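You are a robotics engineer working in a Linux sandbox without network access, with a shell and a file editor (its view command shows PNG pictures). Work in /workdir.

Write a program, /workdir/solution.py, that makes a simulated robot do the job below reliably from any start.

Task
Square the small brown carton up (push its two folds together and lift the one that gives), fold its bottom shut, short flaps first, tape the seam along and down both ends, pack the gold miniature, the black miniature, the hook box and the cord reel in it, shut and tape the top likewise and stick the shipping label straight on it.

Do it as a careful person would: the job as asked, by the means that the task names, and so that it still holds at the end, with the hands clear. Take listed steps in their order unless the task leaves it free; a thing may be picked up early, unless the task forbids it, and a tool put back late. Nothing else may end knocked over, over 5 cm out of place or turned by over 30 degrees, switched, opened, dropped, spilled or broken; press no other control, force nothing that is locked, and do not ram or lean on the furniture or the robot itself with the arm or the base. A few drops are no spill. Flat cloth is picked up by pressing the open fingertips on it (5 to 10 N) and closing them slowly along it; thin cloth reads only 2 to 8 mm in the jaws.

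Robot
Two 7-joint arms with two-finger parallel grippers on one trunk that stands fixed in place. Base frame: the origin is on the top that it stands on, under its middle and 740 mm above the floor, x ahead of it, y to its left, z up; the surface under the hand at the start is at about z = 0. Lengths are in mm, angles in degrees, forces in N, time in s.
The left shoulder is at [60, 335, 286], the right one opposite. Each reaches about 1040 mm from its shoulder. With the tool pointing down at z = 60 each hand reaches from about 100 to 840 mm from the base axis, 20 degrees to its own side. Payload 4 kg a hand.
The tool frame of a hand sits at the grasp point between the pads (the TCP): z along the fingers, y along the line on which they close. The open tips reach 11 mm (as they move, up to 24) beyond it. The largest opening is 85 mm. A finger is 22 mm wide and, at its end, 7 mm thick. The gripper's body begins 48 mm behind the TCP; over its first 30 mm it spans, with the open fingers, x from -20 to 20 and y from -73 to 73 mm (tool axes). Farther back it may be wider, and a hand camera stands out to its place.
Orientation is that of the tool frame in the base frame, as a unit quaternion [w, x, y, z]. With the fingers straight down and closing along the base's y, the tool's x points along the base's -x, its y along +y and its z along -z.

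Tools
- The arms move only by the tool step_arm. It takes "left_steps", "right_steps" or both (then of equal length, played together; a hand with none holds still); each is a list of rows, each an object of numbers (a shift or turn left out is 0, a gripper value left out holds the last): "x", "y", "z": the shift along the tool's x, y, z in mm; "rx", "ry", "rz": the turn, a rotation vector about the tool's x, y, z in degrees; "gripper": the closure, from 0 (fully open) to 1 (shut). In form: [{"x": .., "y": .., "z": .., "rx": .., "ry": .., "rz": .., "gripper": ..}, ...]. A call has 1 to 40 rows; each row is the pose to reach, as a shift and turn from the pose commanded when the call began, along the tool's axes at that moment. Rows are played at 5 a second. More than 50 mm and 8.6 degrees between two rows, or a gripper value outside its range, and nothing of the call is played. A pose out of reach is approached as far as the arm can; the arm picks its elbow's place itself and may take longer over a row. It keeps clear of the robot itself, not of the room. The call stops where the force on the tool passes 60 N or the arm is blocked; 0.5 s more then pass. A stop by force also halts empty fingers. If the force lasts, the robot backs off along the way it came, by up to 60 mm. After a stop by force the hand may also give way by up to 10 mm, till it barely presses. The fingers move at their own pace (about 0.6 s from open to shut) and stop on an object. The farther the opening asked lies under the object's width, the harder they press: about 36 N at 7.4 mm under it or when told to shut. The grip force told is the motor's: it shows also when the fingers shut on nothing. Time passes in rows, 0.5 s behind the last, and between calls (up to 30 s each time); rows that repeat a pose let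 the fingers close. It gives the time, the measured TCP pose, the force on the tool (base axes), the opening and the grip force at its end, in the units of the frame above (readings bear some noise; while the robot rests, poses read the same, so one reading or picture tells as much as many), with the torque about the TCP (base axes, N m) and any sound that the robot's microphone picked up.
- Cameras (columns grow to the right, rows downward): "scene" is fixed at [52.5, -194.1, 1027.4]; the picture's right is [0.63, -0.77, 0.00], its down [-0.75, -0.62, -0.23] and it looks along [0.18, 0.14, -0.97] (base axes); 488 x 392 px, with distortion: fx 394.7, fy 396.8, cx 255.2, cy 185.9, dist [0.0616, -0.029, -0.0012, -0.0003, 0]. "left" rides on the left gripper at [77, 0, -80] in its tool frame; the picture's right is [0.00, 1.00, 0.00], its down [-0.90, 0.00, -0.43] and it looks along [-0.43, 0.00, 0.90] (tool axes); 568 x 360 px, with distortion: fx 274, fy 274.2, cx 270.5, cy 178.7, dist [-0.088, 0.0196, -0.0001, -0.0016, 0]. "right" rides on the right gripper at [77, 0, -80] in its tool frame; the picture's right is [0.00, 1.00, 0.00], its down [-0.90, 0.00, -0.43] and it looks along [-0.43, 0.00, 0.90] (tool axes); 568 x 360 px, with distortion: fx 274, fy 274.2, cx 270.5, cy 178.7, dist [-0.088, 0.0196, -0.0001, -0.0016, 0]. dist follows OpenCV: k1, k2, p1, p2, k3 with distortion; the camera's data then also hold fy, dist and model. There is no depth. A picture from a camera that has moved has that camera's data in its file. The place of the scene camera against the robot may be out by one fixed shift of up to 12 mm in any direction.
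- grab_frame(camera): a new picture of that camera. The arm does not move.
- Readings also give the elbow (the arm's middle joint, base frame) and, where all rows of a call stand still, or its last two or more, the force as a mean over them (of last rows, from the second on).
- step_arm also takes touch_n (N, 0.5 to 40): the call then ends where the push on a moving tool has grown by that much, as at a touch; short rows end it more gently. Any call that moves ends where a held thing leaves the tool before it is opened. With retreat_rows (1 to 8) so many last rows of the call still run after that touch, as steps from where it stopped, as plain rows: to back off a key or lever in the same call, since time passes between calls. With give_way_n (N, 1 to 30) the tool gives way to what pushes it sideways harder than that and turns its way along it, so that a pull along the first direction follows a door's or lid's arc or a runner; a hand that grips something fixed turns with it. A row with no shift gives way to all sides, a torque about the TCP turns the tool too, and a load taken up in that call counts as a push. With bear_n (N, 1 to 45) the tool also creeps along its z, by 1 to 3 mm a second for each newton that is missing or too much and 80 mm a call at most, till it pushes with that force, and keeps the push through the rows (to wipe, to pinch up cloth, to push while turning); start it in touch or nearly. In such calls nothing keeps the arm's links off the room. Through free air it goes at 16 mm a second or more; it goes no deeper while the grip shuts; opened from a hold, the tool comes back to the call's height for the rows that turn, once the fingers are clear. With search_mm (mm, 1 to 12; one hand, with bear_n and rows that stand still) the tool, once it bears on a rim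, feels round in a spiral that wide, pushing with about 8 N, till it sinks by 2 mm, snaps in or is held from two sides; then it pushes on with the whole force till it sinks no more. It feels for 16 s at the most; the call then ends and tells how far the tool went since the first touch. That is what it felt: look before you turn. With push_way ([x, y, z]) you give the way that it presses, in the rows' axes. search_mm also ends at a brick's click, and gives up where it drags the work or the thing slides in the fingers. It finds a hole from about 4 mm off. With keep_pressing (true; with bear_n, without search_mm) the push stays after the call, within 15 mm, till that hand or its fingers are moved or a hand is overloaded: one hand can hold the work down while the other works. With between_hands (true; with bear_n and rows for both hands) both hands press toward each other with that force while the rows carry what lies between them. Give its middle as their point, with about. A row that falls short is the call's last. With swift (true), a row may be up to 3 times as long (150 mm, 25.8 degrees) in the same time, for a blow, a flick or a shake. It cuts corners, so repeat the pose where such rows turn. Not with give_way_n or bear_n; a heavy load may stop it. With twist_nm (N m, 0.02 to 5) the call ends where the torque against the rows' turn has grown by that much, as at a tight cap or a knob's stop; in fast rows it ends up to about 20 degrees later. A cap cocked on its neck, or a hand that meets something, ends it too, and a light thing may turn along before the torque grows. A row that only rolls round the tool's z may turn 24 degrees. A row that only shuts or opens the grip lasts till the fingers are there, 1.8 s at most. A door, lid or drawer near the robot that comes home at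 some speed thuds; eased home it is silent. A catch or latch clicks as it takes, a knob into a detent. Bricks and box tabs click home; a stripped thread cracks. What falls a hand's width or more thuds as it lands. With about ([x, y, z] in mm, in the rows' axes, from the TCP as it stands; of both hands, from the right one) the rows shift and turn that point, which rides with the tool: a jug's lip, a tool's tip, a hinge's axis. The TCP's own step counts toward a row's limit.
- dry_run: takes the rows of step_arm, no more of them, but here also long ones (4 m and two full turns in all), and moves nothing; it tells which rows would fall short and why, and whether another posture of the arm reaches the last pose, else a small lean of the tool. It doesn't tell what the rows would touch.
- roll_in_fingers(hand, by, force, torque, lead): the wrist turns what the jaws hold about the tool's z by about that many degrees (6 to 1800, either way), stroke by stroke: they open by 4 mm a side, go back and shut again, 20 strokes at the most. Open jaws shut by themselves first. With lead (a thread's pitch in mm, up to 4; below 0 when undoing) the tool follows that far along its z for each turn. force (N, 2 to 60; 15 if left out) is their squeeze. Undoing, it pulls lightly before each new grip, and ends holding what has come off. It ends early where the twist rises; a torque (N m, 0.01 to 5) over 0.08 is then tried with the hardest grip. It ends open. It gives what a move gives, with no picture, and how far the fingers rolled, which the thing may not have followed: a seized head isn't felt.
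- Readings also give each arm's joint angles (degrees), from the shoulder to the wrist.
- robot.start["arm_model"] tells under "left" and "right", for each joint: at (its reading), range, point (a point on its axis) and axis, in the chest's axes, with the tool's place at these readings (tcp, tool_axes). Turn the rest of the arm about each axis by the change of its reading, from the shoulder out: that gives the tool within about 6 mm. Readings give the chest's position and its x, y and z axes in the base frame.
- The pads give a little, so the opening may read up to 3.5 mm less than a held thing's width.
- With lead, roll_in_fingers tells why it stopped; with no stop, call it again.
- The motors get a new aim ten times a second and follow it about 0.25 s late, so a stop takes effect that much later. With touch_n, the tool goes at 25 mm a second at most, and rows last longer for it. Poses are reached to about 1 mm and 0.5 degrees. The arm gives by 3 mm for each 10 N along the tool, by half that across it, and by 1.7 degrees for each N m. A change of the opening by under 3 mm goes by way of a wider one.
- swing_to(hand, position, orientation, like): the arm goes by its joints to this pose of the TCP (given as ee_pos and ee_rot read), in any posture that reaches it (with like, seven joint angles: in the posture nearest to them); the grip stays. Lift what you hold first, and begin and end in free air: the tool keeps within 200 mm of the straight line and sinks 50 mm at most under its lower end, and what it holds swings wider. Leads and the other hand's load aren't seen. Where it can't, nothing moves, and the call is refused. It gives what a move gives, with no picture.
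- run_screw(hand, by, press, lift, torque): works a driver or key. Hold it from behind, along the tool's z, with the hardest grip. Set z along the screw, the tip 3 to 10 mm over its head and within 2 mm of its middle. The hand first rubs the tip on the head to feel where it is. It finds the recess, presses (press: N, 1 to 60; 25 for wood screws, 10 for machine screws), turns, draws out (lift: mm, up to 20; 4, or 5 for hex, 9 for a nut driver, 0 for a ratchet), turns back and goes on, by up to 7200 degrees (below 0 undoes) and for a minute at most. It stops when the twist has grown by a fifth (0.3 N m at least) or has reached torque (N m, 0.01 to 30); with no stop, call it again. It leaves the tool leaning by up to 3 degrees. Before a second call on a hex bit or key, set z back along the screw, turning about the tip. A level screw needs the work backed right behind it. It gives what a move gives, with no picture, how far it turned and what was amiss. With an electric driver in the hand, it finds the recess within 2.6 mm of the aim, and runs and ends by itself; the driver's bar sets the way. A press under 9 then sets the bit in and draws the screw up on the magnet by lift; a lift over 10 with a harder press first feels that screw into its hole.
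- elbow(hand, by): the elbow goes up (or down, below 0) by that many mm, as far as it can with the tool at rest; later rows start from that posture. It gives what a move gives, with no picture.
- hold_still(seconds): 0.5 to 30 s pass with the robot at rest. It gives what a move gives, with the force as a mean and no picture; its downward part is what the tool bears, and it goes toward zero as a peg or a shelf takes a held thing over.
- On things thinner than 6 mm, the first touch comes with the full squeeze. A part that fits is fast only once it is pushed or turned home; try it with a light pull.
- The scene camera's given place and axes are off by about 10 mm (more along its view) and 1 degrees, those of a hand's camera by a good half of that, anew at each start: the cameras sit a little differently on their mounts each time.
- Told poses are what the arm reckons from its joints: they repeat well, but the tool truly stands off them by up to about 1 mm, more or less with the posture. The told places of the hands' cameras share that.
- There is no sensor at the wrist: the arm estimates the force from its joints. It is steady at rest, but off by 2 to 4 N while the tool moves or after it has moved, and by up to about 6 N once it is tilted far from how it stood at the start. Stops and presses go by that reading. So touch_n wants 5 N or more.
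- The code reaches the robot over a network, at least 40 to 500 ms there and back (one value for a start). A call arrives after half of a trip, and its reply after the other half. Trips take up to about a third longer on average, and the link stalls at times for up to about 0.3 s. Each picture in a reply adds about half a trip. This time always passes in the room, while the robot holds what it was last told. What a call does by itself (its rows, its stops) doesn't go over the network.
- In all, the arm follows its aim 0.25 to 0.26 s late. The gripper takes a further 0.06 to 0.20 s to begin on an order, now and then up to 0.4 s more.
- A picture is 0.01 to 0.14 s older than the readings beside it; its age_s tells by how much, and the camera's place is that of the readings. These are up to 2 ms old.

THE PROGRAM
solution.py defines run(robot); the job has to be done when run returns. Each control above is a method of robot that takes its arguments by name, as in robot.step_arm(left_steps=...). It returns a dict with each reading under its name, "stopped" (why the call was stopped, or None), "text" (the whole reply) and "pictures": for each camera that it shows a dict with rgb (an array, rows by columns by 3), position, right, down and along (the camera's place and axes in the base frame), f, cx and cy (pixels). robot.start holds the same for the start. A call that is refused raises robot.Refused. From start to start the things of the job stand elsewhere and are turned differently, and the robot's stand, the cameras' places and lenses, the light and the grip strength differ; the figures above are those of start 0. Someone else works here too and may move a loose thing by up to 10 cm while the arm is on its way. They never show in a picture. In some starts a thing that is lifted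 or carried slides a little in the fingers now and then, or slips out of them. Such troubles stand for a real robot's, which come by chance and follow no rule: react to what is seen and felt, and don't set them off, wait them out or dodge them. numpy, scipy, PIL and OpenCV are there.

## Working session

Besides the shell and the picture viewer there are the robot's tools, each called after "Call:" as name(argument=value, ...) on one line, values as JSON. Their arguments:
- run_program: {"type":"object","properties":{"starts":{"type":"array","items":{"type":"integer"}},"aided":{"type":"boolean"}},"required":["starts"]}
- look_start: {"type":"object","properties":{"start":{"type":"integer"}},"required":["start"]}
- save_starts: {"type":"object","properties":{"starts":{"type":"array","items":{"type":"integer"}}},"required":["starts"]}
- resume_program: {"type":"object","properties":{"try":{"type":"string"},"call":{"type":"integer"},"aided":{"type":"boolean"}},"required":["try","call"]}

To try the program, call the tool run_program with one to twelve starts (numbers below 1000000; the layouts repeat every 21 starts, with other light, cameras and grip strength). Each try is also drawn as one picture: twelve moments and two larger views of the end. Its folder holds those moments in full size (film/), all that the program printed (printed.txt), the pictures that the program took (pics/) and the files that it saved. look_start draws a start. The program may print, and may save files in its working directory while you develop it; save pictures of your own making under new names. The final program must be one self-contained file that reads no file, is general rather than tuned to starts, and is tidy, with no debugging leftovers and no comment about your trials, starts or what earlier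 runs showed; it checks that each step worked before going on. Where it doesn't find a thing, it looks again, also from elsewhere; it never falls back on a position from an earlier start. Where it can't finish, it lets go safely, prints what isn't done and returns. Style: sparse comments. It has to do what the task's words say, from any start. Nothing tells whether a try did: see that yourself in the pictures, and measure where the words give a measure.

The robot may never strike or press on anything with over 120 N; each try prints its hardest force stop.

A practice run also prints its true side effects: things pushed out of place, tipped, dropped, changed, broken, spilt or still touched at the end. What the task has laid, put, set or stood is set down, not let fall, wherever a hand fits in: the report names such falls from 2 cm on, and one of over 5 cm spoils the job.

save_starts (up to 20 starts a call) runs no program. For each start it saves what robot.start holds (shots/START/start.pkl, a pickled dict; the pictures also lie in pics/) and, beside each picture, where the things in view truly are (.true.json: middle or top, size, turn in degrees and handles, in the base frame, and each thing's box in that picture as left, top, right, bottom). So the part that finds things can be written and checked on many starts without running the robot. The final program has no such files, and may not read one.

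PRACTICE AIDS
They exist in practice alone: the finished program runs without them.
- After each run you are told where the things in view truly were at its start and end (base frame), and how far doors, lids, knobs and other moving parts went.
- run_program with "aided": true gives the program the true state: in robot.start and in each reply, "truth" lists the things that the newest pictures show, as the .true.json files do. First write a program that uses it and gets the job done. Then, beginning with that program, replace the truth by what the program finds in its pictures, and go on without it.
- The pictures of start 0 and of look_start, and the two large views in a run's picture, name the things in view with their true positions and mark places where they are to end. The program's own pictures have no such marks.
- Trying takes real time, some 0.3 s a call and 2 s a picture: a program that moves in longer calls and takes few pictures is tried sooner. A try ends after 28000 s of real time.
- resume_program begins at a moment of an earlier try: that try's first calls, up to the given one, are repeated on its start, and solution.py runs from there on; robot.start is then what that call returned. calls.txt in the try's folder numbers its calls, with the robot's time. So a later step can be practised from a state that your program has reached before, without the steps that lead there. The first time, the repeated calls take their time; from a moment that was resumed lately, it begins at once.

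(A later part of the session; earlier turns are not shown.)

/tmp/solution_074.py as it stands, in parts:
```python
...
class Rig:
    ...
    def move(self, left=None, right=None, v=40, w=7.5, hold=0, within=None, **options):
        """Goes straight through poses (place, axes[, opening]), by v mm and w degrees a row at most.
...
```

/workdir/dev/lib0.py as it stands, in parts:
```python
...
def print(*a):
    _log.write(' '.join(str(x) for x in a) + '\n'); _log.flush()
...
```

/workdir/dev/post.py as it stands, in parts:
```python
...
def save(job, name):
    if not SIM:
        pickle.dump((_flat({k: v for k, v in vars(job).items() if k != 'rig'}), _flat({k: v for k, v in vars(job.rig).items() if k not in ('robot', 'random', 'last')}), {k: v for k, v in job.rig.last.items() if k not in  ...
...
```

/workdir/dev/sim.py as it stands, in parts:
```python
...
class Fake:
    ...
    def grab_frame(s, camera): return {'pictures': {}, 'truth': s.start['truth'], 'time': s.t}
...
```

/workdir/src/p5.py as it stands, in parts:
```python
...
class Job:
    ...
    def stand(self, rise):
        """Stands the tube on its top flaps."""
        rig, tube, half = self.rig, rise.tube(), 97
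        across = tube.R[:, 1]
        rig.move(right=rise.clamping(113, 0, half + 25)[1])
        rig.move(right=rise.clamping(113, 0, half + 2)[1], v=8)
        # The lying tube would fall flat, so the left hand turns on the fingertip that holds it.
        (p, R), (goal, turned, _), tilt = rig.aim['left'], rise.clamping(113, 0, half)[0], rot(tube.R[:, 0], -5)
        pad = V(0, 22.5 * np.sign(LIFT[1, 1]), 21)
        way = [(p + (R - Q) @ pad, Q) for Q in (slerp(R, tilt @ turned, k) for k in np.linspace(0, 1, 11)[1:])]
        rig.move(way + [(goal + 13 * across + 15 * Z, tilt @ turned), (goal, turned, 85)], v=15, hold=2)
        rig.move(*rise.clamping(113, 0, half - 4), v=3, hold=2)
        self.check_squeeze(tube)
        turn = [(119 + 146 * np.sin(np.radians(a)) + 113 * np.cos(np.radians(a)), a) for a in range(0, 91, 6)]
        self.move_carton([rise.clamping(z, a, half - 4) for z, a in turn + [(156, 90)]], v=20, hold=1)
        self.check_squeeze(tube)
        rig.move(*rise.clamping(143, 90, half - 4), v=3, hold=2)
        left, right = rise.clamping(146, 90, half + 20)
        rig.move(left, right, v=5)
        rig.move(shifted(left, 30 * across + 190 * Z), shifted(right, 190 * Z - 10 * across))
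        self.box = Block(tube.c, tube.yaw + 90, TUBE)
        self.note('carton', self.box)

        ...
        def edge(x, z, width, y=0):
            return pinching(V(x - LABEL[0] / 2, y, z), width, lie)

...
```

View /tmp/ends075.png

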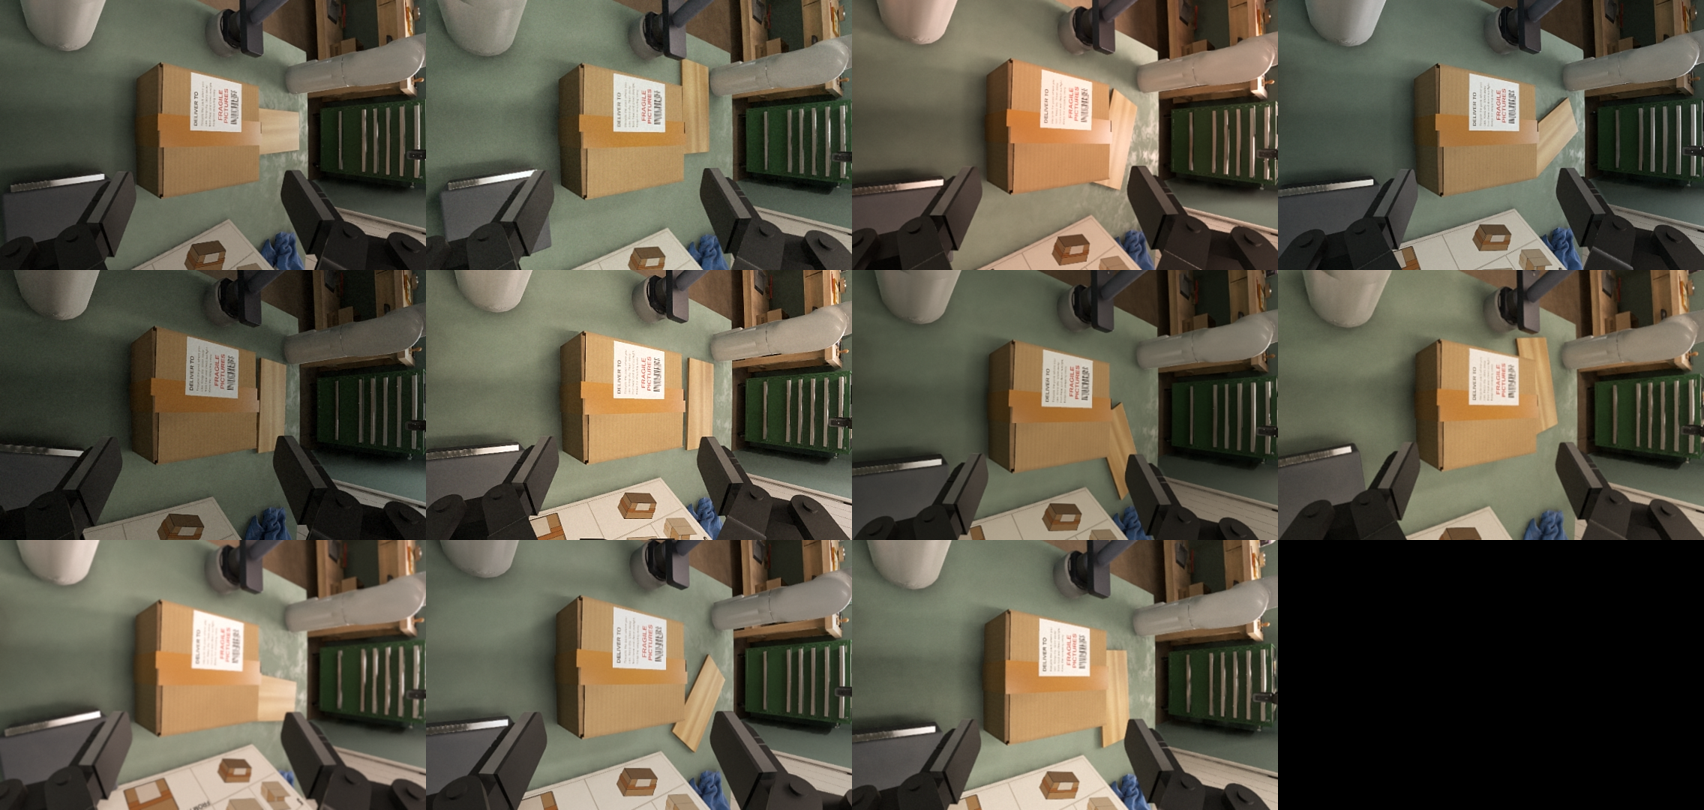

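```bash
cd /workdir && python3 - <<'E'
from PIL import Image
d='/workdir/runs/076_start133/pics/'
ims=[Image.open(d+f) for f in ('090_scene.png','091_left.png','092_right.png')]
s=Image.new('RGB',(976+568,784))
s.paste(ims[0].resize((976,784),Image.LANCZOS),(0,0)); s.paste(ims[1],(976,0)); s.paste(ims[2],(976,370)); s.save('/tmp/v.png')
E
grep -n "stand:" runs/071_start1*/log.txt | head -60 | cut -c1-170
```

```text
runs/071_start102/log.txt:109:61 161s stand:1348 r [160 -192 179] d [-0.5 -0.2 0.7] F [2 -2 -1] w 0.0
runs/071_start102/log.txt:111:62 162s stand:1349 r [167 -171 179] d [-1.1 -0.7 0.4] F [0 -5 1] w 0.0
runs/071_start102/log.txt:113:63 169s stand:1354 l [233 48 163] d [0.4 1.4 -1.7] F [-1 2 2] w 85.5
runs/071_start102/log.txt:115:64 170s stand:1355 l [235 48 163] d [3.1 5.2 -2.2] F [2 14 5] w 86.1
runs/071_start102/log.txt:116:64 170s stand:1355 r [168 -168 179] d [-2.5 -2.8 0.7] F [-4 -13 4] w 0.0
runs/071_start102/log.txt:121:66 179s stand:1360 l [311 24 174] d [3.5 5.2 -0.9] F [3 11 5] w 86.8
runs/071_start102/log.txt:122:66 179s stand:1360 r [245 -195 187] d [-0.8 -3. 2.2] F [-1 -13 9] w 0.0
runs/071_start102/log.txt:125:68 181s stand:1362 l [316 41 178] d [0.5 -0.5 0.5] F [-2 1 2] w 84.8
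runs/071_start102/log.txt:126:68 181s stand:1362 r [238 -214 188] d [0.1 -0.1 0.3] F [3 1 2] w 0.0
runs/071_start102/log.txt:128:68 181s stand:1362 l [316 41 178] d [0.5 -0.5 0.5] F [-2 1 2] w 84.8
runs/071_start102/log.txt:129:68 181s stand:1362 r [238 -214 188] d [0.1 -0.1 0.3] F [3 1 2] w 0.0
runs/071_start102/log.txt:130:69 183s stand:1363 l [326 70 368] d [-0. -0.2 0.2] F [-2 0 2] w 84.8
runs/071_start102/log.txt:131:69 183s stand:1363 r [235 -223 377] d [0.5 0.3 -0.1] F [1 -2 0] w 0.0
runs/071_start103/log.txt:122:73 175s stand:1348 r [176 -152 178] d [-0.2 -0.2 -0.] F [0 1 -1] w 0.0
runs/071_start103/log.txt:123:74 176s stand:1349 r [184 -130 178] d [-0.1 -0.4 -0.3] F [-1 0 -4] w 0.0
runs/071_start103/log.txt:124:75 183s stand:1354 l [244 90 164] d [-0.3 1.3 -1.5] F [-2 1 7] w 85.5
runs/071_start103/log.txt:126:76 184s stand:1355 l [245 90 164] d [1.7 4.7 -1.5] F [-1 10 5] w 86.5
runs/071_start103/log.txt:127:76 184s stand:1355 r [185 -127 179] d [-1.2 -3.5 0.3] F [-4 -9 0] w 0.0
runs/071_start103/log.txt:132:78 193s stand:1360 l [323 66 176] d [2.9 3.9 0.9] F [1 10 12] w 86.8
runs/071_start103/log.txt:133:78 193s stand:1360 r [261 -153 186] d [-0.8 -3.8 1.3] F [-3 -6 3] w 0.0
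runs/071_start103/log.txt:136:80 195s stand:1362 l [327 85 178] d [-0.5 0.1 0.3] F [-4 -3 3] w 84.8
runs/071_start103/log.txt:137:80 195s stand:1362 r [254 -172 188] d [0.3 0.4 0.4] F [1 2 -3] w 0.0
runs/071_start103/log.txt:139:80 195s stand:1362 l [327 85 178] d [-0.5 0.1 0.3] F [-4 -3 3] w 84.8
runs/071_start103/log.txt:140:80 195s stand:1362 r [254 -172 188] d [0.3 0.4 0.4] F [1 2 -3] w 0.0
runs/071_start103/log.txt:141:81 197s stand:1363 l [337 114 369] d [-0.2 0.8 0.8] F [-2 -1 3] w 84.8
runs/071_start103/log.txt:142:81 197s stand:1363 r [251 -182 378] d [-0.4 -0.2 0.5] F [1 0 -3] w 0.0
runs/071_start104/log.txt:106:62 161s stand:1348 r [168 -166 179] d [-0.9 -0.2 0.2] F [-2 2 -1] w 0.0
runs/071_start104/log.txt:108:63 162s stand:1349 r [177 -145 179] d [-0.4 -0.3 0.3] F [-4 -3 -1] w 0.0
runs/071_start104/log.txt:110:64 168s stand:1354 l [243 74 163] d [0.5 1.4 -2.1] F [1 8 0] w 85.6
runs/071_start104/log.txt:112:65 170s stand:1355 l [243 73 163] d [2.3 4.4 -2.4] F [3 17 1] w 85.6
runs/071_start104/log.txt:113:65 170s stand:1355 r [177 -142 179] d [-1.6 -3.3 0.8] F [-6 -12 3] w 0.0
runs/071_start104/log.txt:118:67 178s stand:1360 l [320 49 176] d [2.8 4.5 0.6] F [5 13 6] w 87.6
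runs/071_start104/log.txt:119:67 178s stand:1360 r [253 -169 186] d [-1.5 -2.8 1.4] F [-1 -9 4] w 0.0
runs/071_start104/log.txt:122:69 180s stand:1362 l [326 67 179] d [0.7 -0.1 0.8] F [1 3 -1] w 85.2
runs/071_start104/log.txt:123:69 180s stand:1362 r [247 -189 187] d [0.4 -0.3 -0.1] F [0 1 -2] w 0.0
runs/071_start104/log.txt:125:69 180s stand:1362 l [326 67 179] d [0.7 -0.1 0.8] F [1 3 -1] w 85.2
runs/071_start104/log.txt:126:69 180s stand:1362 r [247 -189 187] d [0.4 -0.3 -0.1] F [0 1 -2] w 0.0
runs/071_start104/log.txt:128:70 182s stand:1363 l [335 95 368] d [-0.4 0.3 0.3] F [0 3 -1] w 85.2
runs/071_start104/log.txt:129:70 182s stand:1363 r [243 -198 377] d [-0.1 -0.1 -0.] F [0 0 -3] w 0.0
runs/071_start106/log.txt:106:60 149s stand:1348 r [168 -139 178] d [0.1 0.5 -0.4] F [-2 0 1] w 0.0
runs/071_start106/log.txt:108:61 151s stand:1349 r [179 -119 178] d [-0.4 0.5 -0.4] F [-2 -1 0] w 0.0
runs/071_start106/log.txt:109:62 157s stand:1354 l [284 83 163] d [0.5 1.8 -1.6] F [0 5 5] w 84.7
runs/071_start106/log.txt:111:63 158s stand:1355 l [284 82 162] d [2.9 4.2 -2.7] F [4 10 4] w 84.4
runs/071_start106/log.txt:112:63 158s stand:1355 r [180 -117 179] d [-2.5 -2.4 0.6] F [-5 -8 1] w 0.0
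runs/071_start106/log.txt:117:65 167s stand:1360 l [354 44 174] d [3.1 4.7 -0.9] F [4 8 9] w 87.0
runs/071_start106/log.txt:118:65 167s stand:1360 r [250 -157 186] d [-1.4 -2. 1.8] F [-2 -7 5] w 0.0
runs/071_start106/log.txt:121:67 169s stand:1362 l [364 60 178] d [0.9 0.2 -0.] F [-2 1 4] w 84.7
runs/071_start106/log.txt:122:67 169s stand:1362 r [238 -176 187] d [-0.5 -0.4 -0.] F [0 0 3] w 0.0
runs/071_start106/log.txt:124:67 169s stand:1362 l [364 60 178] d [0.9 0.2 -0.] F [-2 1 4] w 84.7
runs/071_start106/log.txt:125:67 169s stand:1362 r [238 -176 187] d [-0.5 -0.4 -0.] F [0 0 3] w 0.0
runs/071_start106/log.txt:126:68 171s stand:1363 l [380 86 368] d [0.8 0.5 0.3] F [0 0 2] w 84.7
runs/071_start106/log.txt:127:68 171s stand:1363 r [234 -185 377] d [-0.1 -0.5 -0.2] F [-1 1 0] w 0.0
runs/071_start108/log.txt:125:73 184s stand:1348 r [160 -192 178] d [-0.1 -0.4 -0.1] F [0 -1 -1] w 0.0
runs/071_start108/log.txt:126:74 185s stand:1349 r [168 -170 178] d [0.4 -0.4 -0.2] F [0 -2 -1] w 0.0
runs/071_start108/log.txt:127:75 192s stand:1354 l [227 52 166] d [0.2 2.2 1.] F [2 2 7] w 85.5
runs/071_start108/log.txt:129:76 193s stand:1355 l [227 50 166] d [1.6 4.5 1.2] F [3 11 10] w 86.3
runs/071_start108/log.txt:130:76 193s stand:1355 r [167 -167 179] d [-1.6 -3.6 0.3] F [-3 -12 2] w 0.0
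runs/071_start108/log.txt:135:78 201s stand:1360 l [306 28 174] d [3.4 4.9 -0.5] F [3 8 4] w 87.6
runs/071_start108/log.txt:136:78 201s stand:1360 r [245 -192 186] d [0.1 -2.9 1.3] F [-1 -9 4] w 0.0
runs/071_start108/log.txt:138:79 203s stand:1362 l [310 47 177] d [0.6 1.1 -1.1] F [0 -2 -1] w 85.3
```

View /tmp/v.png

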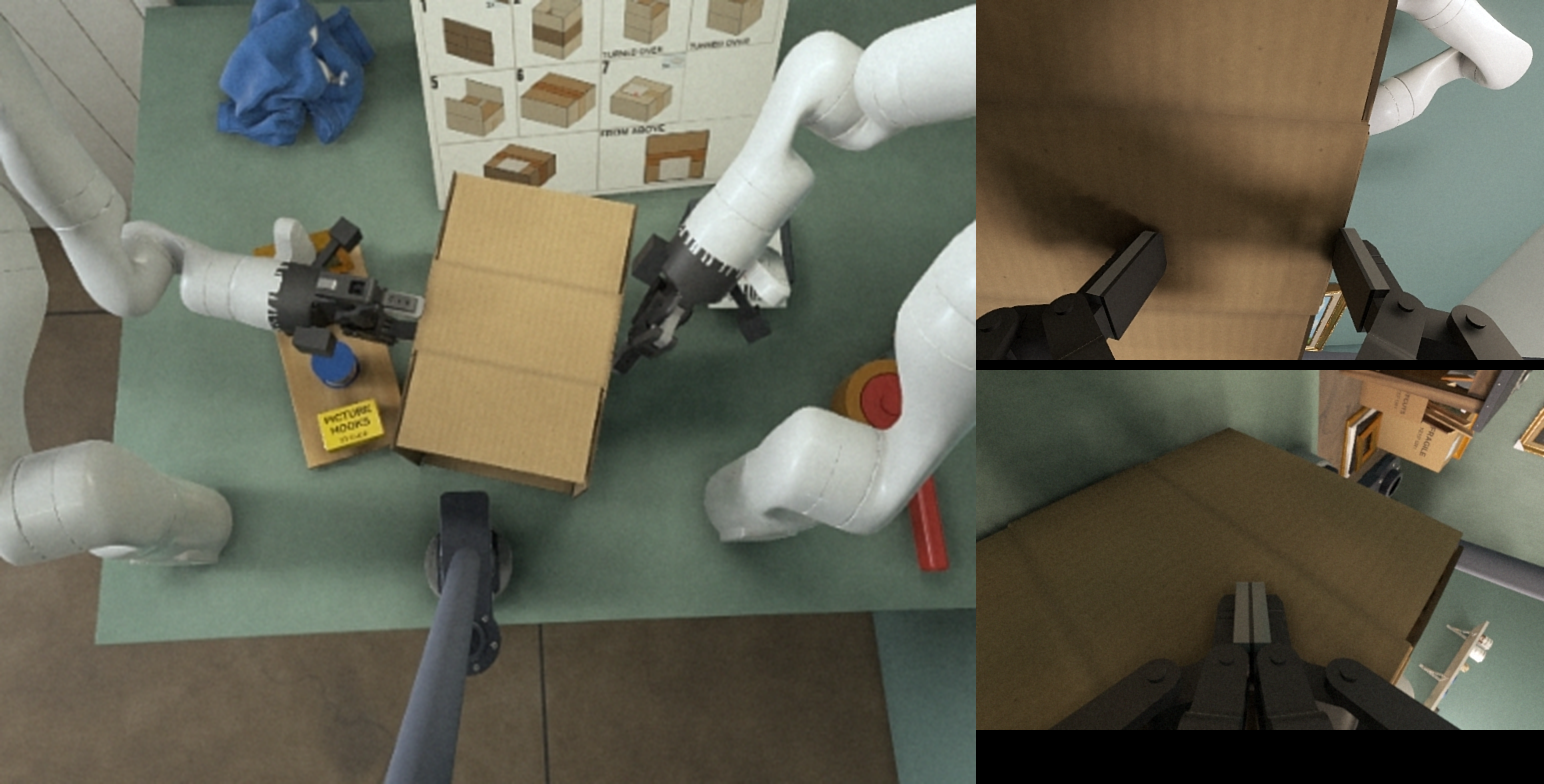

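```bash
cd /workdir && cat > solution.py <<'E'
def run(robot):
    s = robot.start
    print(s['text'][:900])
    print({k: v for k, v in s.items() if k in ('left_ee_pos', 'right_ee_pos', 'left_force', 'left_torque', 'right_force', 'left_grip_width', 'stopped', 'left_ee_rot', 'right_ee_rot', 'left_joint angles')})
    for c in ('scene', 'left'):
        r = robot.grab_frame(camera=c)
E
sed -n '/^def rolling/,/^def /p;/^def touching/,/^def /p;/^def reach/,/^def /p' src/p*.py
```

```text
def reach(width):
    """How far the fingertips stand out beyond the TCP."""
    return np.interp(width, [0, 20, 45, 65, 85], [24, 23.7, 21.5, 17.5, 11])


def hand_balls(width):
def touching(point, R, out, width=0.):
    """Pose and opening at which the foremost edge of the fingertips meets a surface (normal: out) at point."""
    k = np.clip(R.T @ out / .06, -1, 1)
    return point - R @ V(-11 * k[0], -(7 + width / 2) * k[1], reach(width)), R, width


def rolling(point, R, out, width=0.):
def rolling(point, R, out, width=0.):
    """Like touching, but the fingertips roll over the surface as it turns, and don't slide."""
    k = np.clip(R.T @ out / .06, -1, 1)
    edge = R @ V(-11 * k[0], -(7 + width / 2) * k[1], 0)
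    along = edge - out * (edge @ out)
    return touching(point + along * np.linalg.norm(edge) / max(np.linalg.norm(along), 1e-6), R, out, width)


def shifted(pose, by):
```

Call:
resume_program(try="075_start133", call=65, aided=true)

```text
start 133: the program ran to its end; ended at 166 s after 2 calls; force stops 0; side effects: parcel is still touched; parcel back is still touched; parcel left is still touched; picture: runs/077_start133/film.png
truly, at the start (base frame, mm): gold miniature middle [373.0, 191.0, 51.0], turned -75.0 degrees; small brown carton inside top [126.0, -108.0, 99.0], turned -101.0 degrees; black miniature middle [310.0, 175.0, 51.0], turned -75.0 degrees; hook box middle [167.0, 138.0, 24.0], turned -75.0 degrees; cord reel middle [243.0, 158.0, 30.0], turned -75.0 degrees; shipping label middle [338.0, -343.0, 75.0], turned -92.0 degrees; carton leaflet middle [564.0, -176.0, 133.0], turned -87.0 degrees; order board middle [266.0, 164.0, 6.0], turned -75.0 degrees; label feeder middle [364.0, -344.0, 38.0], turned -92.0 degrees; blue team shirt middle [654.0, 221.0, 31.0], its own corners (two of the hem, then the upper outer ends) [[686.0, 232.0, 9.0], [660.0, 239.0, 1.0], [596.0, 307.0, 1.0], [681.0, 121.0, 2.0]], the middle of its top edge [610.0, 204.0, 2.0], 21% lying open; small brown carton left top flap middle [265.0, -119.0, 9.0], turned to 0.0 degrees (shut 90.0, open 0.0); small brown carton front top flap middle [266.0, -135.0, 2.0], turned to 0.0 degrees (shut 90.0, open 0.0); small brown carton back top flap middle [231.0, -321.0, 12.0], turned to 0.0 degrees (shut 90.0, open 0.0); small brown carton left wall middle [172.0, -102.0, 9.0], turned to 2.0 degrees (shut 90.0, open 0.0)
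truly, at the end (base frame, mm): small brown carton middle [267.0, 22.0, 113.0], turned 76.0 degrees; gold miniature middle [373.0, 191.0, 51.0], turned -75.0 degrees; black miniature middle [310.0, 175.0, 51.0], turned -75.0 degrees; hook box middle [167.0, 138.0, 24.0], turned -75.0 degrees; cord reel middle [243.0, 158.0, 30.0], turned -75.0 degrees; shipping label middle [338.0, -343.0, 75.0], turned -92.0 degrees; small brown carton back wall middle [217.0, -165.0, 114.0], turned to 87.6 degrees (shut 90.0, open 0.0); small brown carton left wall middle [241.0, -76.0, 225.0], turned to 92.5 degrees (shut 90.0, open 0.0); small brown carton back bottom flap middle [121.0, -140.0, 114.0], turned to 0.0 degrees (shut 90.0, open 0.0); small brown carton left top flap middle [332.0, -101.0, 225.0], turned to 0.2 degrees (shut 90.0, open 0.0); small brown carton back top flap middle [313.0, -190.0, 114.0], turned to 1.3 degrees (shut 90.0, open 0.0); small brown carton left bottom flap middle [149.0, -52.0, 225.0], turned to 0.7 degrees (shut 90.0, open 0.0); small brown carton front top flap middle [362.0, -3.0, 113.0], turned to 0.1 degrees (shut 90.0, open 0.0); small brown carton front bottom flap middle [171.0, 47.0, 114.0], turned to -0.1 degrees (shut 90.0, open 0.0); small brown carton right wall middle [243.0, -67.0, 2.0], turned to 92.4 degrees (shut 90.0, open 0.0); small brown carton right bottom flap middle [151.0, -43.0, 2.0], turned to 0.1 degrees (shut 90.0, open 0.0)
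truly, parts that move: small brown carton left top flap turns from 90 (shut) to 0 (open) degrees: 0 at the start, 0 to 0.2 on the way, 0.2 at the end; small brown carton front top flap turns from 90 (shut) to 0 (open) degrees: 0 at the start, 0 to 0.1 on the way, 0.1 at the end; small brown carton back top flap turns from 90 (shut) to 0 (open) degrees: 0 at the start, 0 to 2.6 on the way, 1.3 at the end; small brown carton left wall turns from 90 (shut) to 0 (open) degrees: 2 at the start, 2 to 132.3 on the way, 92.5 at the end; small brown carton back wall turns from 90 (shut) to 0 (open) degrees: 178 at the start, 47.7 to 178 on the way, 87.6 at the end; small brown carton back bottom flap turns from 90 (shut) to 0 (open) degrees: 0 at the start, 0 to 0 on the way, 0 at the end; small brown carton left bottom flap turns from 90 (shut) to 0 (open) degrees: 0 at the start, 0 to 1.7 on the way, 0.7 at the end; small brown carton front bottom flap turns from 90 (shut) to 0 (open) degrees: 0 at the start, -1.3 to 0 on the way, -0.1 at the end
time: 165.1
left_ee_pos: [283.7, 5.0, 241.3]
left_ee_rot: [0.146, 0.982, -0.12, -0.018]
left_force: [-1.9, 3.5, 10.0]
left_torque: [-0.24, -0.02, -0.14]
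left_grip_width: 47.6
left_grip_force: 1.9
left_joint angles: [35.0, 10.4, -10.4, 111.0, -16.3, 51.1, -21.8]
left_elbow: [123.9, 291.9, 699.9]
right_ee_pos: [198.7, -183.6, 178.7]
right_ee_rot: [-0.077, -0.509, 0.765, 0.387]
right_force: [-0.9, -4.4, 1.7]
right_torque: [0.0, -0.26, 0.22]
right_grip_width: 0.0
right_grip_force: 14.4
right_joint angles: [-24.5, 25.6, -28.2, 131.0, -25.2, 61.3, -98.2]
right_elbow: [220.1, -410.0, 667.0]
right joints allow a turn about the tool's z of: [90.0, -360.0]
chest position: [0.0, 0.0, 285.8]
chest axes: [[1.0, 0.0, 0.0001], [0.0, 1.0, 0.0], [-0.0001, 0.0, 1.0]]
{'stopped': None, 'left_ee_pos': [283.7, 5.0, 241.3], 'left_ee_rot': [0.146, 0.982, -0.12, -0.018], 'left_force': [-1.9, 3.5, 10.0], 'left_torque': [-0.24, -0.02, -0.14], 'left_grip_width': 47.6, 'left_joint angles': [35.0, 10.4, -10.4, 111.0, -16.3, 51.1, -21.8], 'right_ee_pos': [198.7, -183.6, 178.7], 'right_ee_rot': [-0.077, -0.509, 0.765, 0.387], 'right_force': [-0.9, -4.4, 1.7]}
```

Call:
resume_program(try="075_start133", call=66, aided=true)

```text
start 133: the program ran to its end; ended at 172 s after 2 calls; force stops 0; side effects: parcel is still touched; picture: runs/078_start133/film.png
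truly, at the start (base frame, mm): gold miniature middle [373.0, 191.0, 51.0], turned -75.0 degrees; small brown carton inside top [126.0, -108.0, 99.0], turned -101.0 degrees; black miniature middle [310.0, 175.0, 51.0], turned -75.0 degrees; hook box middle [167.0, 138.0, 24.0], turned -75.0 degrees; cord reel middle [243.0, 158.0, 30.0], turned -75.0 degrees; shipping label middle [338.0, -343.0, 75.0], turned -92.0 degrees; carton leaflet middle [564.0, -176.0, 133.0], turned -87.0 degrees; order board middle [266.0, 164.0, 6.0], turned -75.0 degrees; label feeder middle [364.0, -344.0, 38.0], turned -92.0 degrees; blue team shirt middle [654.0, 221.0, 31.0], its own corners (two of the hem, then the upper outer ends) [[686.0, 232.0, 9.0], [660.0, 239.0, 1.0], [596.0, 307.0, 1.0], [681.0, 121.0, 2.0]], the middle of its top edge [610.0, 204.0, 2.0], 21% lying open; small brown carton left top flap middle [265.0, -119.0, 9.0], turned to 0.0 degrees (shut 90.0, open 0.0); small brown carton front top flap middle [266.0, -135.0, 2.0], turned to 0.0 degrees (shut 90.0, open 0.0); small brown carton back top flap middle [231.0, -321.0, 12.0], turned to 0.0 degrees (shut 90.0, open 0.0); small brown carton left wall middle [172.0, -102.0, 9.0], turned to 2.0 degrees (shut 90.0, open 0.0)
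truly, at the end (base frame, mm): small brown carton middle [254.0, 28.0, 116.0], turned -17.0 degrees; gold miniature middle [373.0, 191.0, 51.0], turned -75.0 degrees; hook box middle [167.0, 138.0, 24.0], turned -75.0 degrees; cord reel middle [243.0, 158.0, 30.0], turned -75.0 degrees; shipping label middle [338.0, -343.0, 75.0], turned -92.0 degrees; small brown carton back wall middle [208.0, -160.0, 117.0], turned to 90.2 degrees (shut 90.0, open 0.0); small brown carton front bottom flap middle [158.0, 51.0, 110.0], turned to -0.4 degrees (shut 90.0, open 0.0); small brown carton left wall middle [224.0, -64.0, 228.0], turned to 89.8 degrees (shut 90.0, open 0.0); small brown carton back top flap middle [304.0, -183.0, 123.0], turned to 1.2 degrees (shut 90.0, open 0.0); small brown carton back bottom flap middle [112.0, -137.0, 110.0], turned to 0.0 degrees (shut 90.0, open 0.0); small brown carton front top flap middle [350.0, 5.0, 123.0], turned to 0.1 degrees (shut 90.0, open 0.0); small brown carton left bottom flap middle [132.0, -42.0, 221.0], turned to 0.7 degrees (shut 90.0, open 0.0); small brown carton left top flap middle [316.0, -86.0, 234.0], turned to 0.2 degrees (shut 90.0, open 0.0); order board middle [266.0, 164.0, 6.0], turned -75.0 degrees; small brown carton right bottom flap middle [146.0, -46.0, 2.0], turned to 3.8 degrees (shut 90.0, open 0.0); label feeder middle [364.0, -344.0, 38.0], turned -92.0 degrees
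truly, parts that move: small brown carton left top flap turns from 90 (shut) to 0 (open) degrees: 0 at the start, 0 to 0.2 on the way, 0.2 at the end; small brown carton front top flap turns from 90 (shut) to 0 (open) degrees: 0 at the start, 0 to 0.1 on the way, 0.1 at the end; small brown carton back top flap turns from 90 (shut) to 0 (open) degrees: 0 at the start, 0 to 1.3 on the way, 1.2 at the end; small brown carton left wall turns from 90 (shut) to 0 (open) degrees: 2 at the start, 2 to 92.5 on the way, 89.8 at the end; small brown carton back wall turns from 90 (shut) to 0 (open) degrees: 87.6 at the start, 87.6 to 90.2 on the way, 90.2 at the end; small brown carton back bottom flap turns from 90 (shut) to 0 (open) degrees: 0 at the start, 0 to 0 on the way, 0 at the end; small brown carton left bottom flap turns from 90 (shut) to 0 (open) degrees: 0.8 at the start, 0.7 to 0.8 on the way, 0.7 at the end; small brown carton front bottom flap turns from 90 (shut) to 0 (open) degrees: -0.1 at the start, -0.4 to -0.1 on the way, -0.4 at the end
time: 171.6
left_ee_pos: [244.3, 40.4, 182.8]
left_ee_rot: [0.711, 0.693, -0.082, -0.087]
left_force: [11.3, 3.5, 44.5]
left_mean force: [11.16, 3.23, 44.78]
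left_torque: [0.52, -0.32, 0.29]
left_grip_width: 86.0
left_grip_force: 0.1
left_joint angles: [-11.7, 66.1, -11.1, 137.9, -73.7, 74.4, 109.1]
left_elbow: [435.0, 413.1, 457.0]
right_ee_pos: [199.2, -182.8, 178.7]
right_ee_rot: [-0.076, -0.508, 0.766, 0.388]
right_force: [0.5, 1.8, 2.6]
right_mean force: [0.29, 1.84, 2.43]
right_torque: [-0.13, -0.33, 0.18]
right_grip_width: 0.0
right_grip_force: 19.7
right_joint angles: [-24.6, 25.6, -28.2, 131.1, -25.5, 61.1, -98.1]
right_elbow: [220.0, -409.8, 666.9]
left joints allow a turn about the tool's z of: [210.0, -290.0]
chest position: [-0.1, 0.0, 285.8]
chest axes: [[1.0, 0.0, 0.0003], [0.0, 1.0, 0.0001], [-0.0003, -0.0001, 1.0]]
{'stopped': None, 'left_ee_pos': [244.3, 40.4, 182.8], 'left_ee_rot': [0.711, 0.693, -0.082, -0.087], 'left_force': [11.3, 3.5, 44.5], 'left_torque': [0.52, -0.32, 0.29], 'left_grip_width': 86.0, 'left_joint angles': [-11.7, 66.1, -11.1, 137.9, -73.7, 74.4, 109.1], 'right_ee_pos': [199.2, -182.8, 178.7], 'right_ee_rot': [-0.076, -0.508, 0.766, 0.388], 'right_force': [0.5, 1.8, 2.6]}
```

```bash
cd /workdir && cp /tmp/solution_074.py solution.py; ls runs/07[78]*/pics
```

```text
runs/077_start133/pics:
087_scene.json
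087_scene.png
088_left.json
088_left.png

runs/078_start133/pics:
089_scene.json
089_scene.png
090_left.json
090_left.png
```

```bash
cd /workdir && cmp solution.py /tmp/solution_074.py && cp -r src /tmp/src_v6 && python3 - <<'E'
s=open('src/p5.py').read()
old='''        rig.move(way + [(goal + 13 * across + 15 * Z, tilt @ turned), (goal, turned, 85)], v=15, hold=2)
'''
new='''        rig.move(way + [(goal + 13 * across + 15 * Z, tilt @ turned), (goal + 11 * across, turned)], v=15, hold=2)
        # Opened any higher, the upper finger would catch on the tube's top edge.
        rig.move((goal, turned, 85), v=6, hold=2)
'''
assert old in s
open('src/p5.py','w').write(s.replace(old,new))
open('/tmp/x_last2.py','w').write('\nLAST = 3\n')
E
python3 dev/build.py dev /tmp/x_last2.py; python3 -c "import ast;ast.parse(open('solution.py').read())"; tail -3 solution.py
```

```text
_tell('sightings', lambda r: [f'{s:.2f} {b.c} {b.yaw:.0f} h{b.size[2]:.0f}' for s, b in sorted(r, key=lambda x: -x[0])[:2]])

LAST = 3
```

Call:
run_program(starts=[133,136,150,137], aided=true)

```text
start 133: the program ran to its end; ended at 256 s after 93 calls; force stops 0; side effects: none; picture: runs/079_start133/film.png
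truly, at the start (base frame, mm): gold miniature middle [373.0, 191.0, 51.0], turned -75.0 degrees; small brown carton inside top [126.0, -108.0, 99.0], turned -101.0 degrees; black miniature middle [310.0, 175.0, 51.0], turned -75.0 degrees; hook box middle [167.0, 138.0, 24.0], turned -75.0 degrees; cord reel middle [243.0, 158.0, 30.0], turned -75.0 degrees; shipping label middle [338.0, -343.0, 75.0], turned -92.0 degrees; carton leaflet middle [564.0, -176.0, 133.0], turned -87.0 degrees; order board middle [266.0, 164.0, 6.0], turned -75.0 degrees; label feeder middle [364.0, -344.0, 38.0], turned -92.0 degrees; blue team shirt middle [654.0, 221.0, 31.0], its own corners (two of the hem, then the upper outer ends) [[686.0, 232.0, 9.0], [660.0, 239.0, 1.0], [596.0, 307.0, 1.0], [681.0, 121.0, 2.0]], the middle of its top edge [610.0, 204.0, 2.0], 21% lying open; small brown carton left top flap middle [265.0, -119.0, 9.0], turned to 0.0 degrees (shut 90.0, open 0.0); small brown carton front top flap middle [266.0, -135.0, 2.0], turned to 0.0 degrees (shut 90.0, open 0.0); small brown carton back top flap middle [231.0, -321.0, 12.0], turned to 0.0 degrees (shut 90.0, open 0.0); small brown carton left wall middle [172.0, -102.0, 9.0], turned to 2.0 degrees (shut 90.0, open 0.0)
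truly, at the end (base frame, mm): small brown carton middle [339.0, -100.0, 147.0], turned 90.0 degrees; gold miniature middle [373.0, 192.0, 51.0], turned -76.0 degrees; small brown carton inside top [242.0, -100.0, 191.0], turned 90.0 degrees; black miniature middle [310.0, 175.0, 51.0], turned -76.0 degrees; hook box middle [167.0, 138.0, 24.0], turned -76.0 degrees; cord reel middle [243.0, 158.0, 30.0], turned -76.0 degrees; shipping label middle [338.0, -343.0, 75.0], turned -92.0 degrees; small brown carton left bottom flap middle [242.0, -211.0, 241.0], turned to 0.3 degrees (shut 90.0, open 0.0); small brown carton right bottom flap middle [242.0, 12.0, 241.0], turned to 0.7 degrees (shut 90.0, open 0.0); small brown carton front bottom flap middle [338.0, -100.0, 245.0], turned to 0.8 degrees (shut 90.0, open 0.0); small brown carton left wall middle [242.0, -211.0, 147.0], turned to 89.3 degrees (shut 90.0, open 0.0); small brown carton right wall middle [242.0, 13.0, 147.0], turned to 89.3 degrees (shut 90.0, open 0.0); label feeder middle [364.0, -344.0, 38.0], turned -92.0 degrees; small brown carton back bottom flap middle [146.0, -98.0, 245.0], turned to 1.1 degrees (shut 90.0, open 0.0); small brown carton left top flap middle [242.0, -211.0, 52.0], turned to 0.2 degrees (shut 90.0, open 0.0); small brown carton right top flap middle [242.0, 13.0, 52.0], turned to 0.1 degrees (shut 90.0, open 0.0)
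truly, parts that move: small brown carton left top flap turns from 90 (shut) to 0 (open) degrees: 0 at the start, 0 to 0.2 on the way, 0.2 at the end; small brown carton front top flap turns from 90 (shut) to 0 (open) degrees: 0 at the start, -0.1 to 0.5 on the way, 0.5 at the end; small brown carton back top flap turns from 90 (shut) to 0 (open) degrees: 0 at the start, 0 to 3.4 on the way, 1.2 at the end; small brown carton left wall turns from 90 (shut) to 0 (open) degrees: 2 at the start, 2 to 134.5 on the way, 89.3 at the end; small brown carton back wall turns from 90 (shut) to 0 (open) degrees: 178 at the start, 45.5 to 178 on the way, 90.7 at the end; small brown carton back bottom flap turns from 90 (shut) to 0 (open) degrees: 0 at the start, -1 to 1.1 on the way, 1.1 at the end; small brown carton left bottom flap turns from 90 (shut) to 0 (open) degrees: 0 at the start, 0 to 1.8 on the way, 0.3 at the end; small brown carton front bottom flap turns from 90 (shut) to 0 (open) degrees: 0 at the start, 0 to 1.9 on the way, 0.8 at the end

start 136: the program ran to its end; ended at 258 s after 92 calls; force stops 0; side effects: none; picture: runs/079_start136/film.png
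truly, at the start (base frame, mm): gold miniature middle [278.0, 171.0, 51.0], turned -77.0 degrees; small brown carton inside top [78.0, -126.0, 99.0], turned -94.0 degrees; black miniature middle [215.0, 157.0, 51.0], turned -77.0 degrees; hook box middle [71.0, 124.0, 24.0], turned -77.0 degrees; cord reel middle [148.0, 142.0, 30.0], turned -77.0 degrees; shipping label middle [321.0, -366.0, 75.0], turned -83.0 degrees; label feeder middle [347.0, -363.0, 38.0], turned -83.0 degrees; carton leaflet middle [568.0, -243.0, 133.0], turned -90.0 degrees; small brown carton back top flap middle [206.0, -326.0, 12.0], turned to 0.0 degrees (shut 90.0, open 0.0); order board middle [171.0, 147.0, 6.0], turned -77.0 degrees; small brown carton front top flap middle [221.0, -137.0, 2.0], turned to 0.0 degrees (shut 90.0, open 0.0); small brown carton left top flap middle [218.0, -122.0, 9.0], turned to 0.0 degrees (shut 90.0, open 0.0); blue team shirt middle [654.0, 170.0, 31.0], its own corners (two of the hem, then the upper outer ends) [[686.0, 182.0, 9.0], [660.0, 188.0, 1.0], [596.0, 257.0, 1.0], [681.0, 71.0, 2.0]], the middle of its top edge [610.0, 154.0, 2.0], 21% lying open; small brown carton back wall middle [108.0, -319.0, 12.0], turned to 178.0 degrees (shut 90.0, open 0.0); red tape gun middle [200.0, -533.0, 29.0], turned 1.0 degrees
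truly, at the end (base frame, mm): small brown carton middle [326.0, -104.0, 147.0], turned 90.0 degrees; gold miniature middle [278.0, 171.0, 51.0], turned -77.0 degrees; small brown carton inside top [230.0, -104.0, 191.0], turned 90.0 degrees; black miniature middle [215.0, 157.0, 51.0], turned -77.0 degrees; hook box middle [71.0, 124.0, 24.0], turned -77.0 degrees; cord reel middle [148.0, 142.0, 30.0], turned -77.0 degrees; shipping label middle [321.0, -366.0, 75.0], turned -83.0 degrees; small brown carton left bottom flap middle [230.0, -213.0, 241.0], turned to 0.2 degrees (shut 90.0, open 0.0); small brown carton right bottom flap middle [229.0, 10.0, 241.0], turned to 0.9 degrees (shut 90.0, open 0.0); small brown carton front bottom flap middle [326.0, -104.0, 245.0], turned to 0.7 degrees (shut 90.0, open 0.0); small brown carton left wall middle [230.0, -213.0, 147.0], turned to 88.2 degrees (shut 90.0, open 0.0); small brown carton right wall middle [229.0, 11.0, 147.0], turned to 88.2 degrees (shut 90.0, open 0.0); small brown carton back bottom flap middle [133.0, -99.0, 245.0], turned to 0.5 degrees (shut 90.0, open 0.0); label feeder middle [347.0, -363.0, 38.0], turned -83.0 degrees; small brown carton left top flap middle [230.0, -213.0, 52.0], turned to 0.1 degrees (shut 90.0, open 0.0); small brown carton right top flap middle [229.0, 10.0, 52.0], turned to 0.4 degrees (shut 90.0, open 0.0)
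truly, parts that move: small brown carton back top flap turns from 90 (shut) to 0 (open) degrees: 0 at the start, 0 to 10 on the way, 1.4 at the end; small brown carton front top flap turns from 90 (shut) to 0 (open) degrees: 0 at the start, -0.1 to 1 on the way, 1 at the end; small brown carton left top flap turns from 90 (shut) to 0 (open) degrees: 0 at the start, 0 to 0.1 on the way, 0.1 at the end; small brown carton back wall turns from 90 (shut) to 0 (open) degrees: 178 at the start, 46.8 to 178 on the way, 91.8 at the end; small brown carton back bottom flap turns from 90 (shut) to 0 (open) degrees: 0 at the start, -1.1 to 1 on the way, 0.5 at the end; small brown carton left wall turns from 90 (shut) to 0 (open) degrees: 2 at the start, 2 to 133.2 on the way, 88.2 at the end; small brown carton left bottom flap turns from 90 (shut) to 0 (open) degrees: 0 at the start, 0 to 1.2 on the way, 0.2 at the end; small brown carton front bottom flap turns from 90 (shut) to 0 (open) degrees: 0 at the start, 0 to 1 on the way, 0.7 at the end

start 150: the program ran to its end; ended at 274 s after 91 calls; force stops 0; side effects: none; picture: runs/079_start150/film.png
truly, at the start (base frame, mm): small brown carton middle [164.0, -89.0, 2.0], turned -121.0 degrees; gold miniature middle [233.0, 102.0, 51.0], turned -180.0 degrees; small brown carton inside top [126.0, -66.0, 99.0], turned -121.0 degrees; black miniature middle [232.0, 167.0, 51.0], turned -180.0 degrees; hook box middle [231.0, 315.0, 24.0], turned -180.0 degrees; cord reel middle [232.0, 236.0, 30.0], turned -180.0 degrees; shipping label middle [323.0, -329.0, 75.0], turned -88.0 degrees; carton leaflet middle [575.0, -177.0, 133.0], turned -82.0 degrees; label feeder middle [349.0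, -328.0, 38.0], turned -88.0 degrees; order board middle [232.0, 212.0, 6.0], turned -180.0 degrees; small brown carton left top flap middle [253.0, -125.0, 9.0], turned to 0.0 degrees (shut 90.0, open 0.0); small brown carton front top flap middle [249.0, -140.0, 2.0], turned to 0.0 degrees (shut 90.0, open 0.0)
truly, at the end (base frame, mm): small brown carton middle [332.0, -105.0, 147.0], turned 90.0 degrees; gold miniature middle [232.0, 102.0, 51.0], turned -180.0 degrees; small brown carton inside top [236.0, -105.0, 191.0], turned 90.0 degrees; black miniature middle [232.0, 167.0, 51.0], turned -180.0 degrees; hook box middle [231.0, 315.0, 24.0], turned -180.0 degrees; cord reel middle [232.0, 236.0, 30.0], turned -180.0 degrees; shipping label middle [323.0, -329.0, 75.0], turned -88.0 degrees; small brown carton left bottom flap middle [235.0, -215.0, 241.0], turned to 0.0 degrees (shut 90.0, open 0.0); small brown carton right bottom flap middle [236.0, 9.0, 241.0], turned to 0.5 degrees (shut 90.0, open 0.0); small brown carton front bottom flap middle [332.0, -105.0, 245.0], turned to 0.4 degrees (shut 90.0, open 0.0); small brown carton left wall middle [235.0, -215.0, 147.0], turned to 88.4 degrees (shut 90.0, open 0.0); small brown carton right wall middle [235.0, 9.0, 147.0], turned to 88.4 degrees (shut 90.0, open 0.0); label feeder middle [349.0, -328.0, 38.0], turned -88.0 degrees; small brown carton back bottom flap middle [139.0, -100.0, 245.0], turned to 0.9 degrees (shut 90.0, open 0.0); small brown carton left top flap middle [235.0, -215.0, 52.0], turned to -0.2 degrees (shut 90.0, open 0.0); small brown carton right top flap middle [236.0, 9.0, 52.0], turned to 0.2 degrees (shut 90.0, open 0.0)
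truly, parts that move: small brown carton left top flap turns from 90 (shut) to 0 (open) degrees: 0 at the start, -0.3 to 0 on the way, -0.2 at the end; small brown carton front top flap turns from 90 (shut) to 0 (open) degrees: 0 at the start, 0 to 0.3 on the way, 0.3 at the end; small brown carton back top flap turns from 90 (shut) to 0 (open) degrees: 0 at the start, 0 to 12.6 on the way, 1.5 at the end; small brown carton back wall turns from 90 (shut) to 0 (open) degrees: 178 at the start, 46.4 to 178 on the way, 91.6 at the end; small brown carton left wall turns from 90 (shut) to 0 (open) degrees: 2 at the start, 2 to 133.6 on the way, 88.4 at the end; small brown carton left bottom flap turns from 90 (shut) to 0 (open) degrees: 0 at the start, 0 to 0 on the way, 0 at the end; small brown carton front bottom flap turns from 90 (shut) to 0 (open) degrees: 0 at the start, 0 to 0.7 on the way, 0.4 at the end; small brown carton back bottom flap turns from 90 (shut) to 0 (open) degrees: 0 at the start, 0 to 0.9 on the way, 0.9 at the end

start 137: the program ran to its end; ended at 246 s after 90 calls; force stops 0; side effects: none; picture: runs/079_start137/film.png
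truly, at the start (base frame, mm): gold miniature middle [305.0, 86.0, 51.0], turned 172.0 degrees; small brown carton inside top [111.0, -27.0, 99.0], turned -96.0 degrees; black miniature middle [314.0, 151.0, 51.0], turned 172.0 degrees; hook box middle [334.0, 297.0, 24.0], turned 172.0 degrees; cord reel middle [323.0, 219.0, 30.0], turned 172.0 degrees; shipping label middle [329.0, -326.0, 75.0], turned -84.0 degrees; carton leaflet middle [536.0, -96.0, 133.0], turned -90.0 degrees; order board middle [320.0, 195.0, 6.0], turned 172.0 degrees; label feeder middle [355.0, -323.0, 38.0], turned -84.0 degrees; small brown carton left top flap middle [251.0, -27.0, 9.0], turned to 0.0 degrees (shut 90.0, open 0.0); small brown carton front top flap middle [254.0, -42.0, 2.0], turned to 0.0 degrees (shut 90.0, open 0.0); small brown carton back top flap middle [233.0, -231.0, 12.0], turned to 0.0 degrees (shut 90.0, open 0.0); blue team shirt middle [654.0, 221.0, 31.0], its own corners (two of the hem, then the upper outer ends) [[686.0, 232.0, 9.0], [660.0, 239.0, 1.0], [596.0, 307.0, 1.0], [681.0, 121.0, 2.0]], the middle of its top edge [610.0, 204.0, 2.0], 21% lying open; small brown carton left wall middle [157.0, -16.0, 9.0], turned to 2.0 degrees (shut 90.0, open 0.0)
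truly, at the end (base frame, mm): small brown carton middle [334.0, -101.0, 147.0], turned 90.0 degrees; gold miniature middle [305.0, 86.0, 51.0], turned 172.0 degrees; small brown carton inside top [238.0, -101.0, 191.0], turned 90.0 degrees; black miniature middle [314.0, 151.0, 51.0], turned 172.0 degrees; hook box middle [334.0, 297.0, 24.0], turned 172.0 degrees; cord reel middle [323.0, 219.0, 30.0], turned 172.0 degrees; shipping label middle [329.0, -326.0, 75.0], turned -84.0 degrees; small brown carton right bottom flap middle [238.0, 15.0, 241.0], turned to 1.0 degrees (shut 90.0, open 0.0); small brown carton left bottom flap middle [237.0, -208.0, 241.0], turned to 0.4 degrees (shut 90.0, open 0.0); small brown carton front bottom flap middle [334.0, -101.0, 245.0], turned to 0.6 degrees (shut 90.0, open 0.0); small brown carton right wall middle [237.0, 16.0, 147.0], turned to 87.0 degrees (shut 90.0, open 0.0); small brown carton left wall middle [237.0, -208.0, 147.0], turned to 87.0 degrees (shut 90.0, open 0.0); label feeder middle [355.0, -323.0, 38.0], turned -84.0 degrees; small brown carton back bottom flap middle [141.0, -91.0, 245.0], turned to 0.6 degrees (shut 90.0, open 0.0); small brown carton right top flap middle [238.0, 15.0, 52.0], turned to 0.3 degrees (shut 90.0, open 0.0); small brown carton left top flap middle [237.0, -208.0, 52.0], turned to 0.2 degrees (shut 90.0, open 0.0)
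truly, parts that move: small brown carton left top flap turns from 90 (shut) to 0 (open) degrees: 0 at the start, 0 to 0.2 on the way, 0.2 at the end; small brown carton front top flap turns from 90 (shut) to 0 (open) degrees: 0 at the start, 0 to 0.5 on the way, 0.3 at the end; small brown carton back top flap turns from 90 (shut) to 0 (open) degrees: 0 at the start, 0 to 7.2 on the way, 1.5 at the end; small brown carton left wall turns from 90 (shut) to 0 (open) degrees: 2 at the start, 2 to 134 on the way, 87 at the end; small brown carton back wall turns from 90 (shut) to 0 (open) degrees: 178 at the start, 46 to 178 on the way, 93 at the end; small brown carton left bottom flap turns from 90 (shut) to 0 (open) degrees: 0 at the start, 0 to 4.1 on the way, 0.4 at the end; small brown carton front bottom flap turns from 90 (shut) to 0 (open) degrees: 0 at the start, 0 to 0.7 on the way, 0.6 at the end; small brown carton back bottom flap turns from 90 (shut) to 0 (open) degrees: 0 at the start, -1.1 to 0.6 on the way, 0.6 at the end
```

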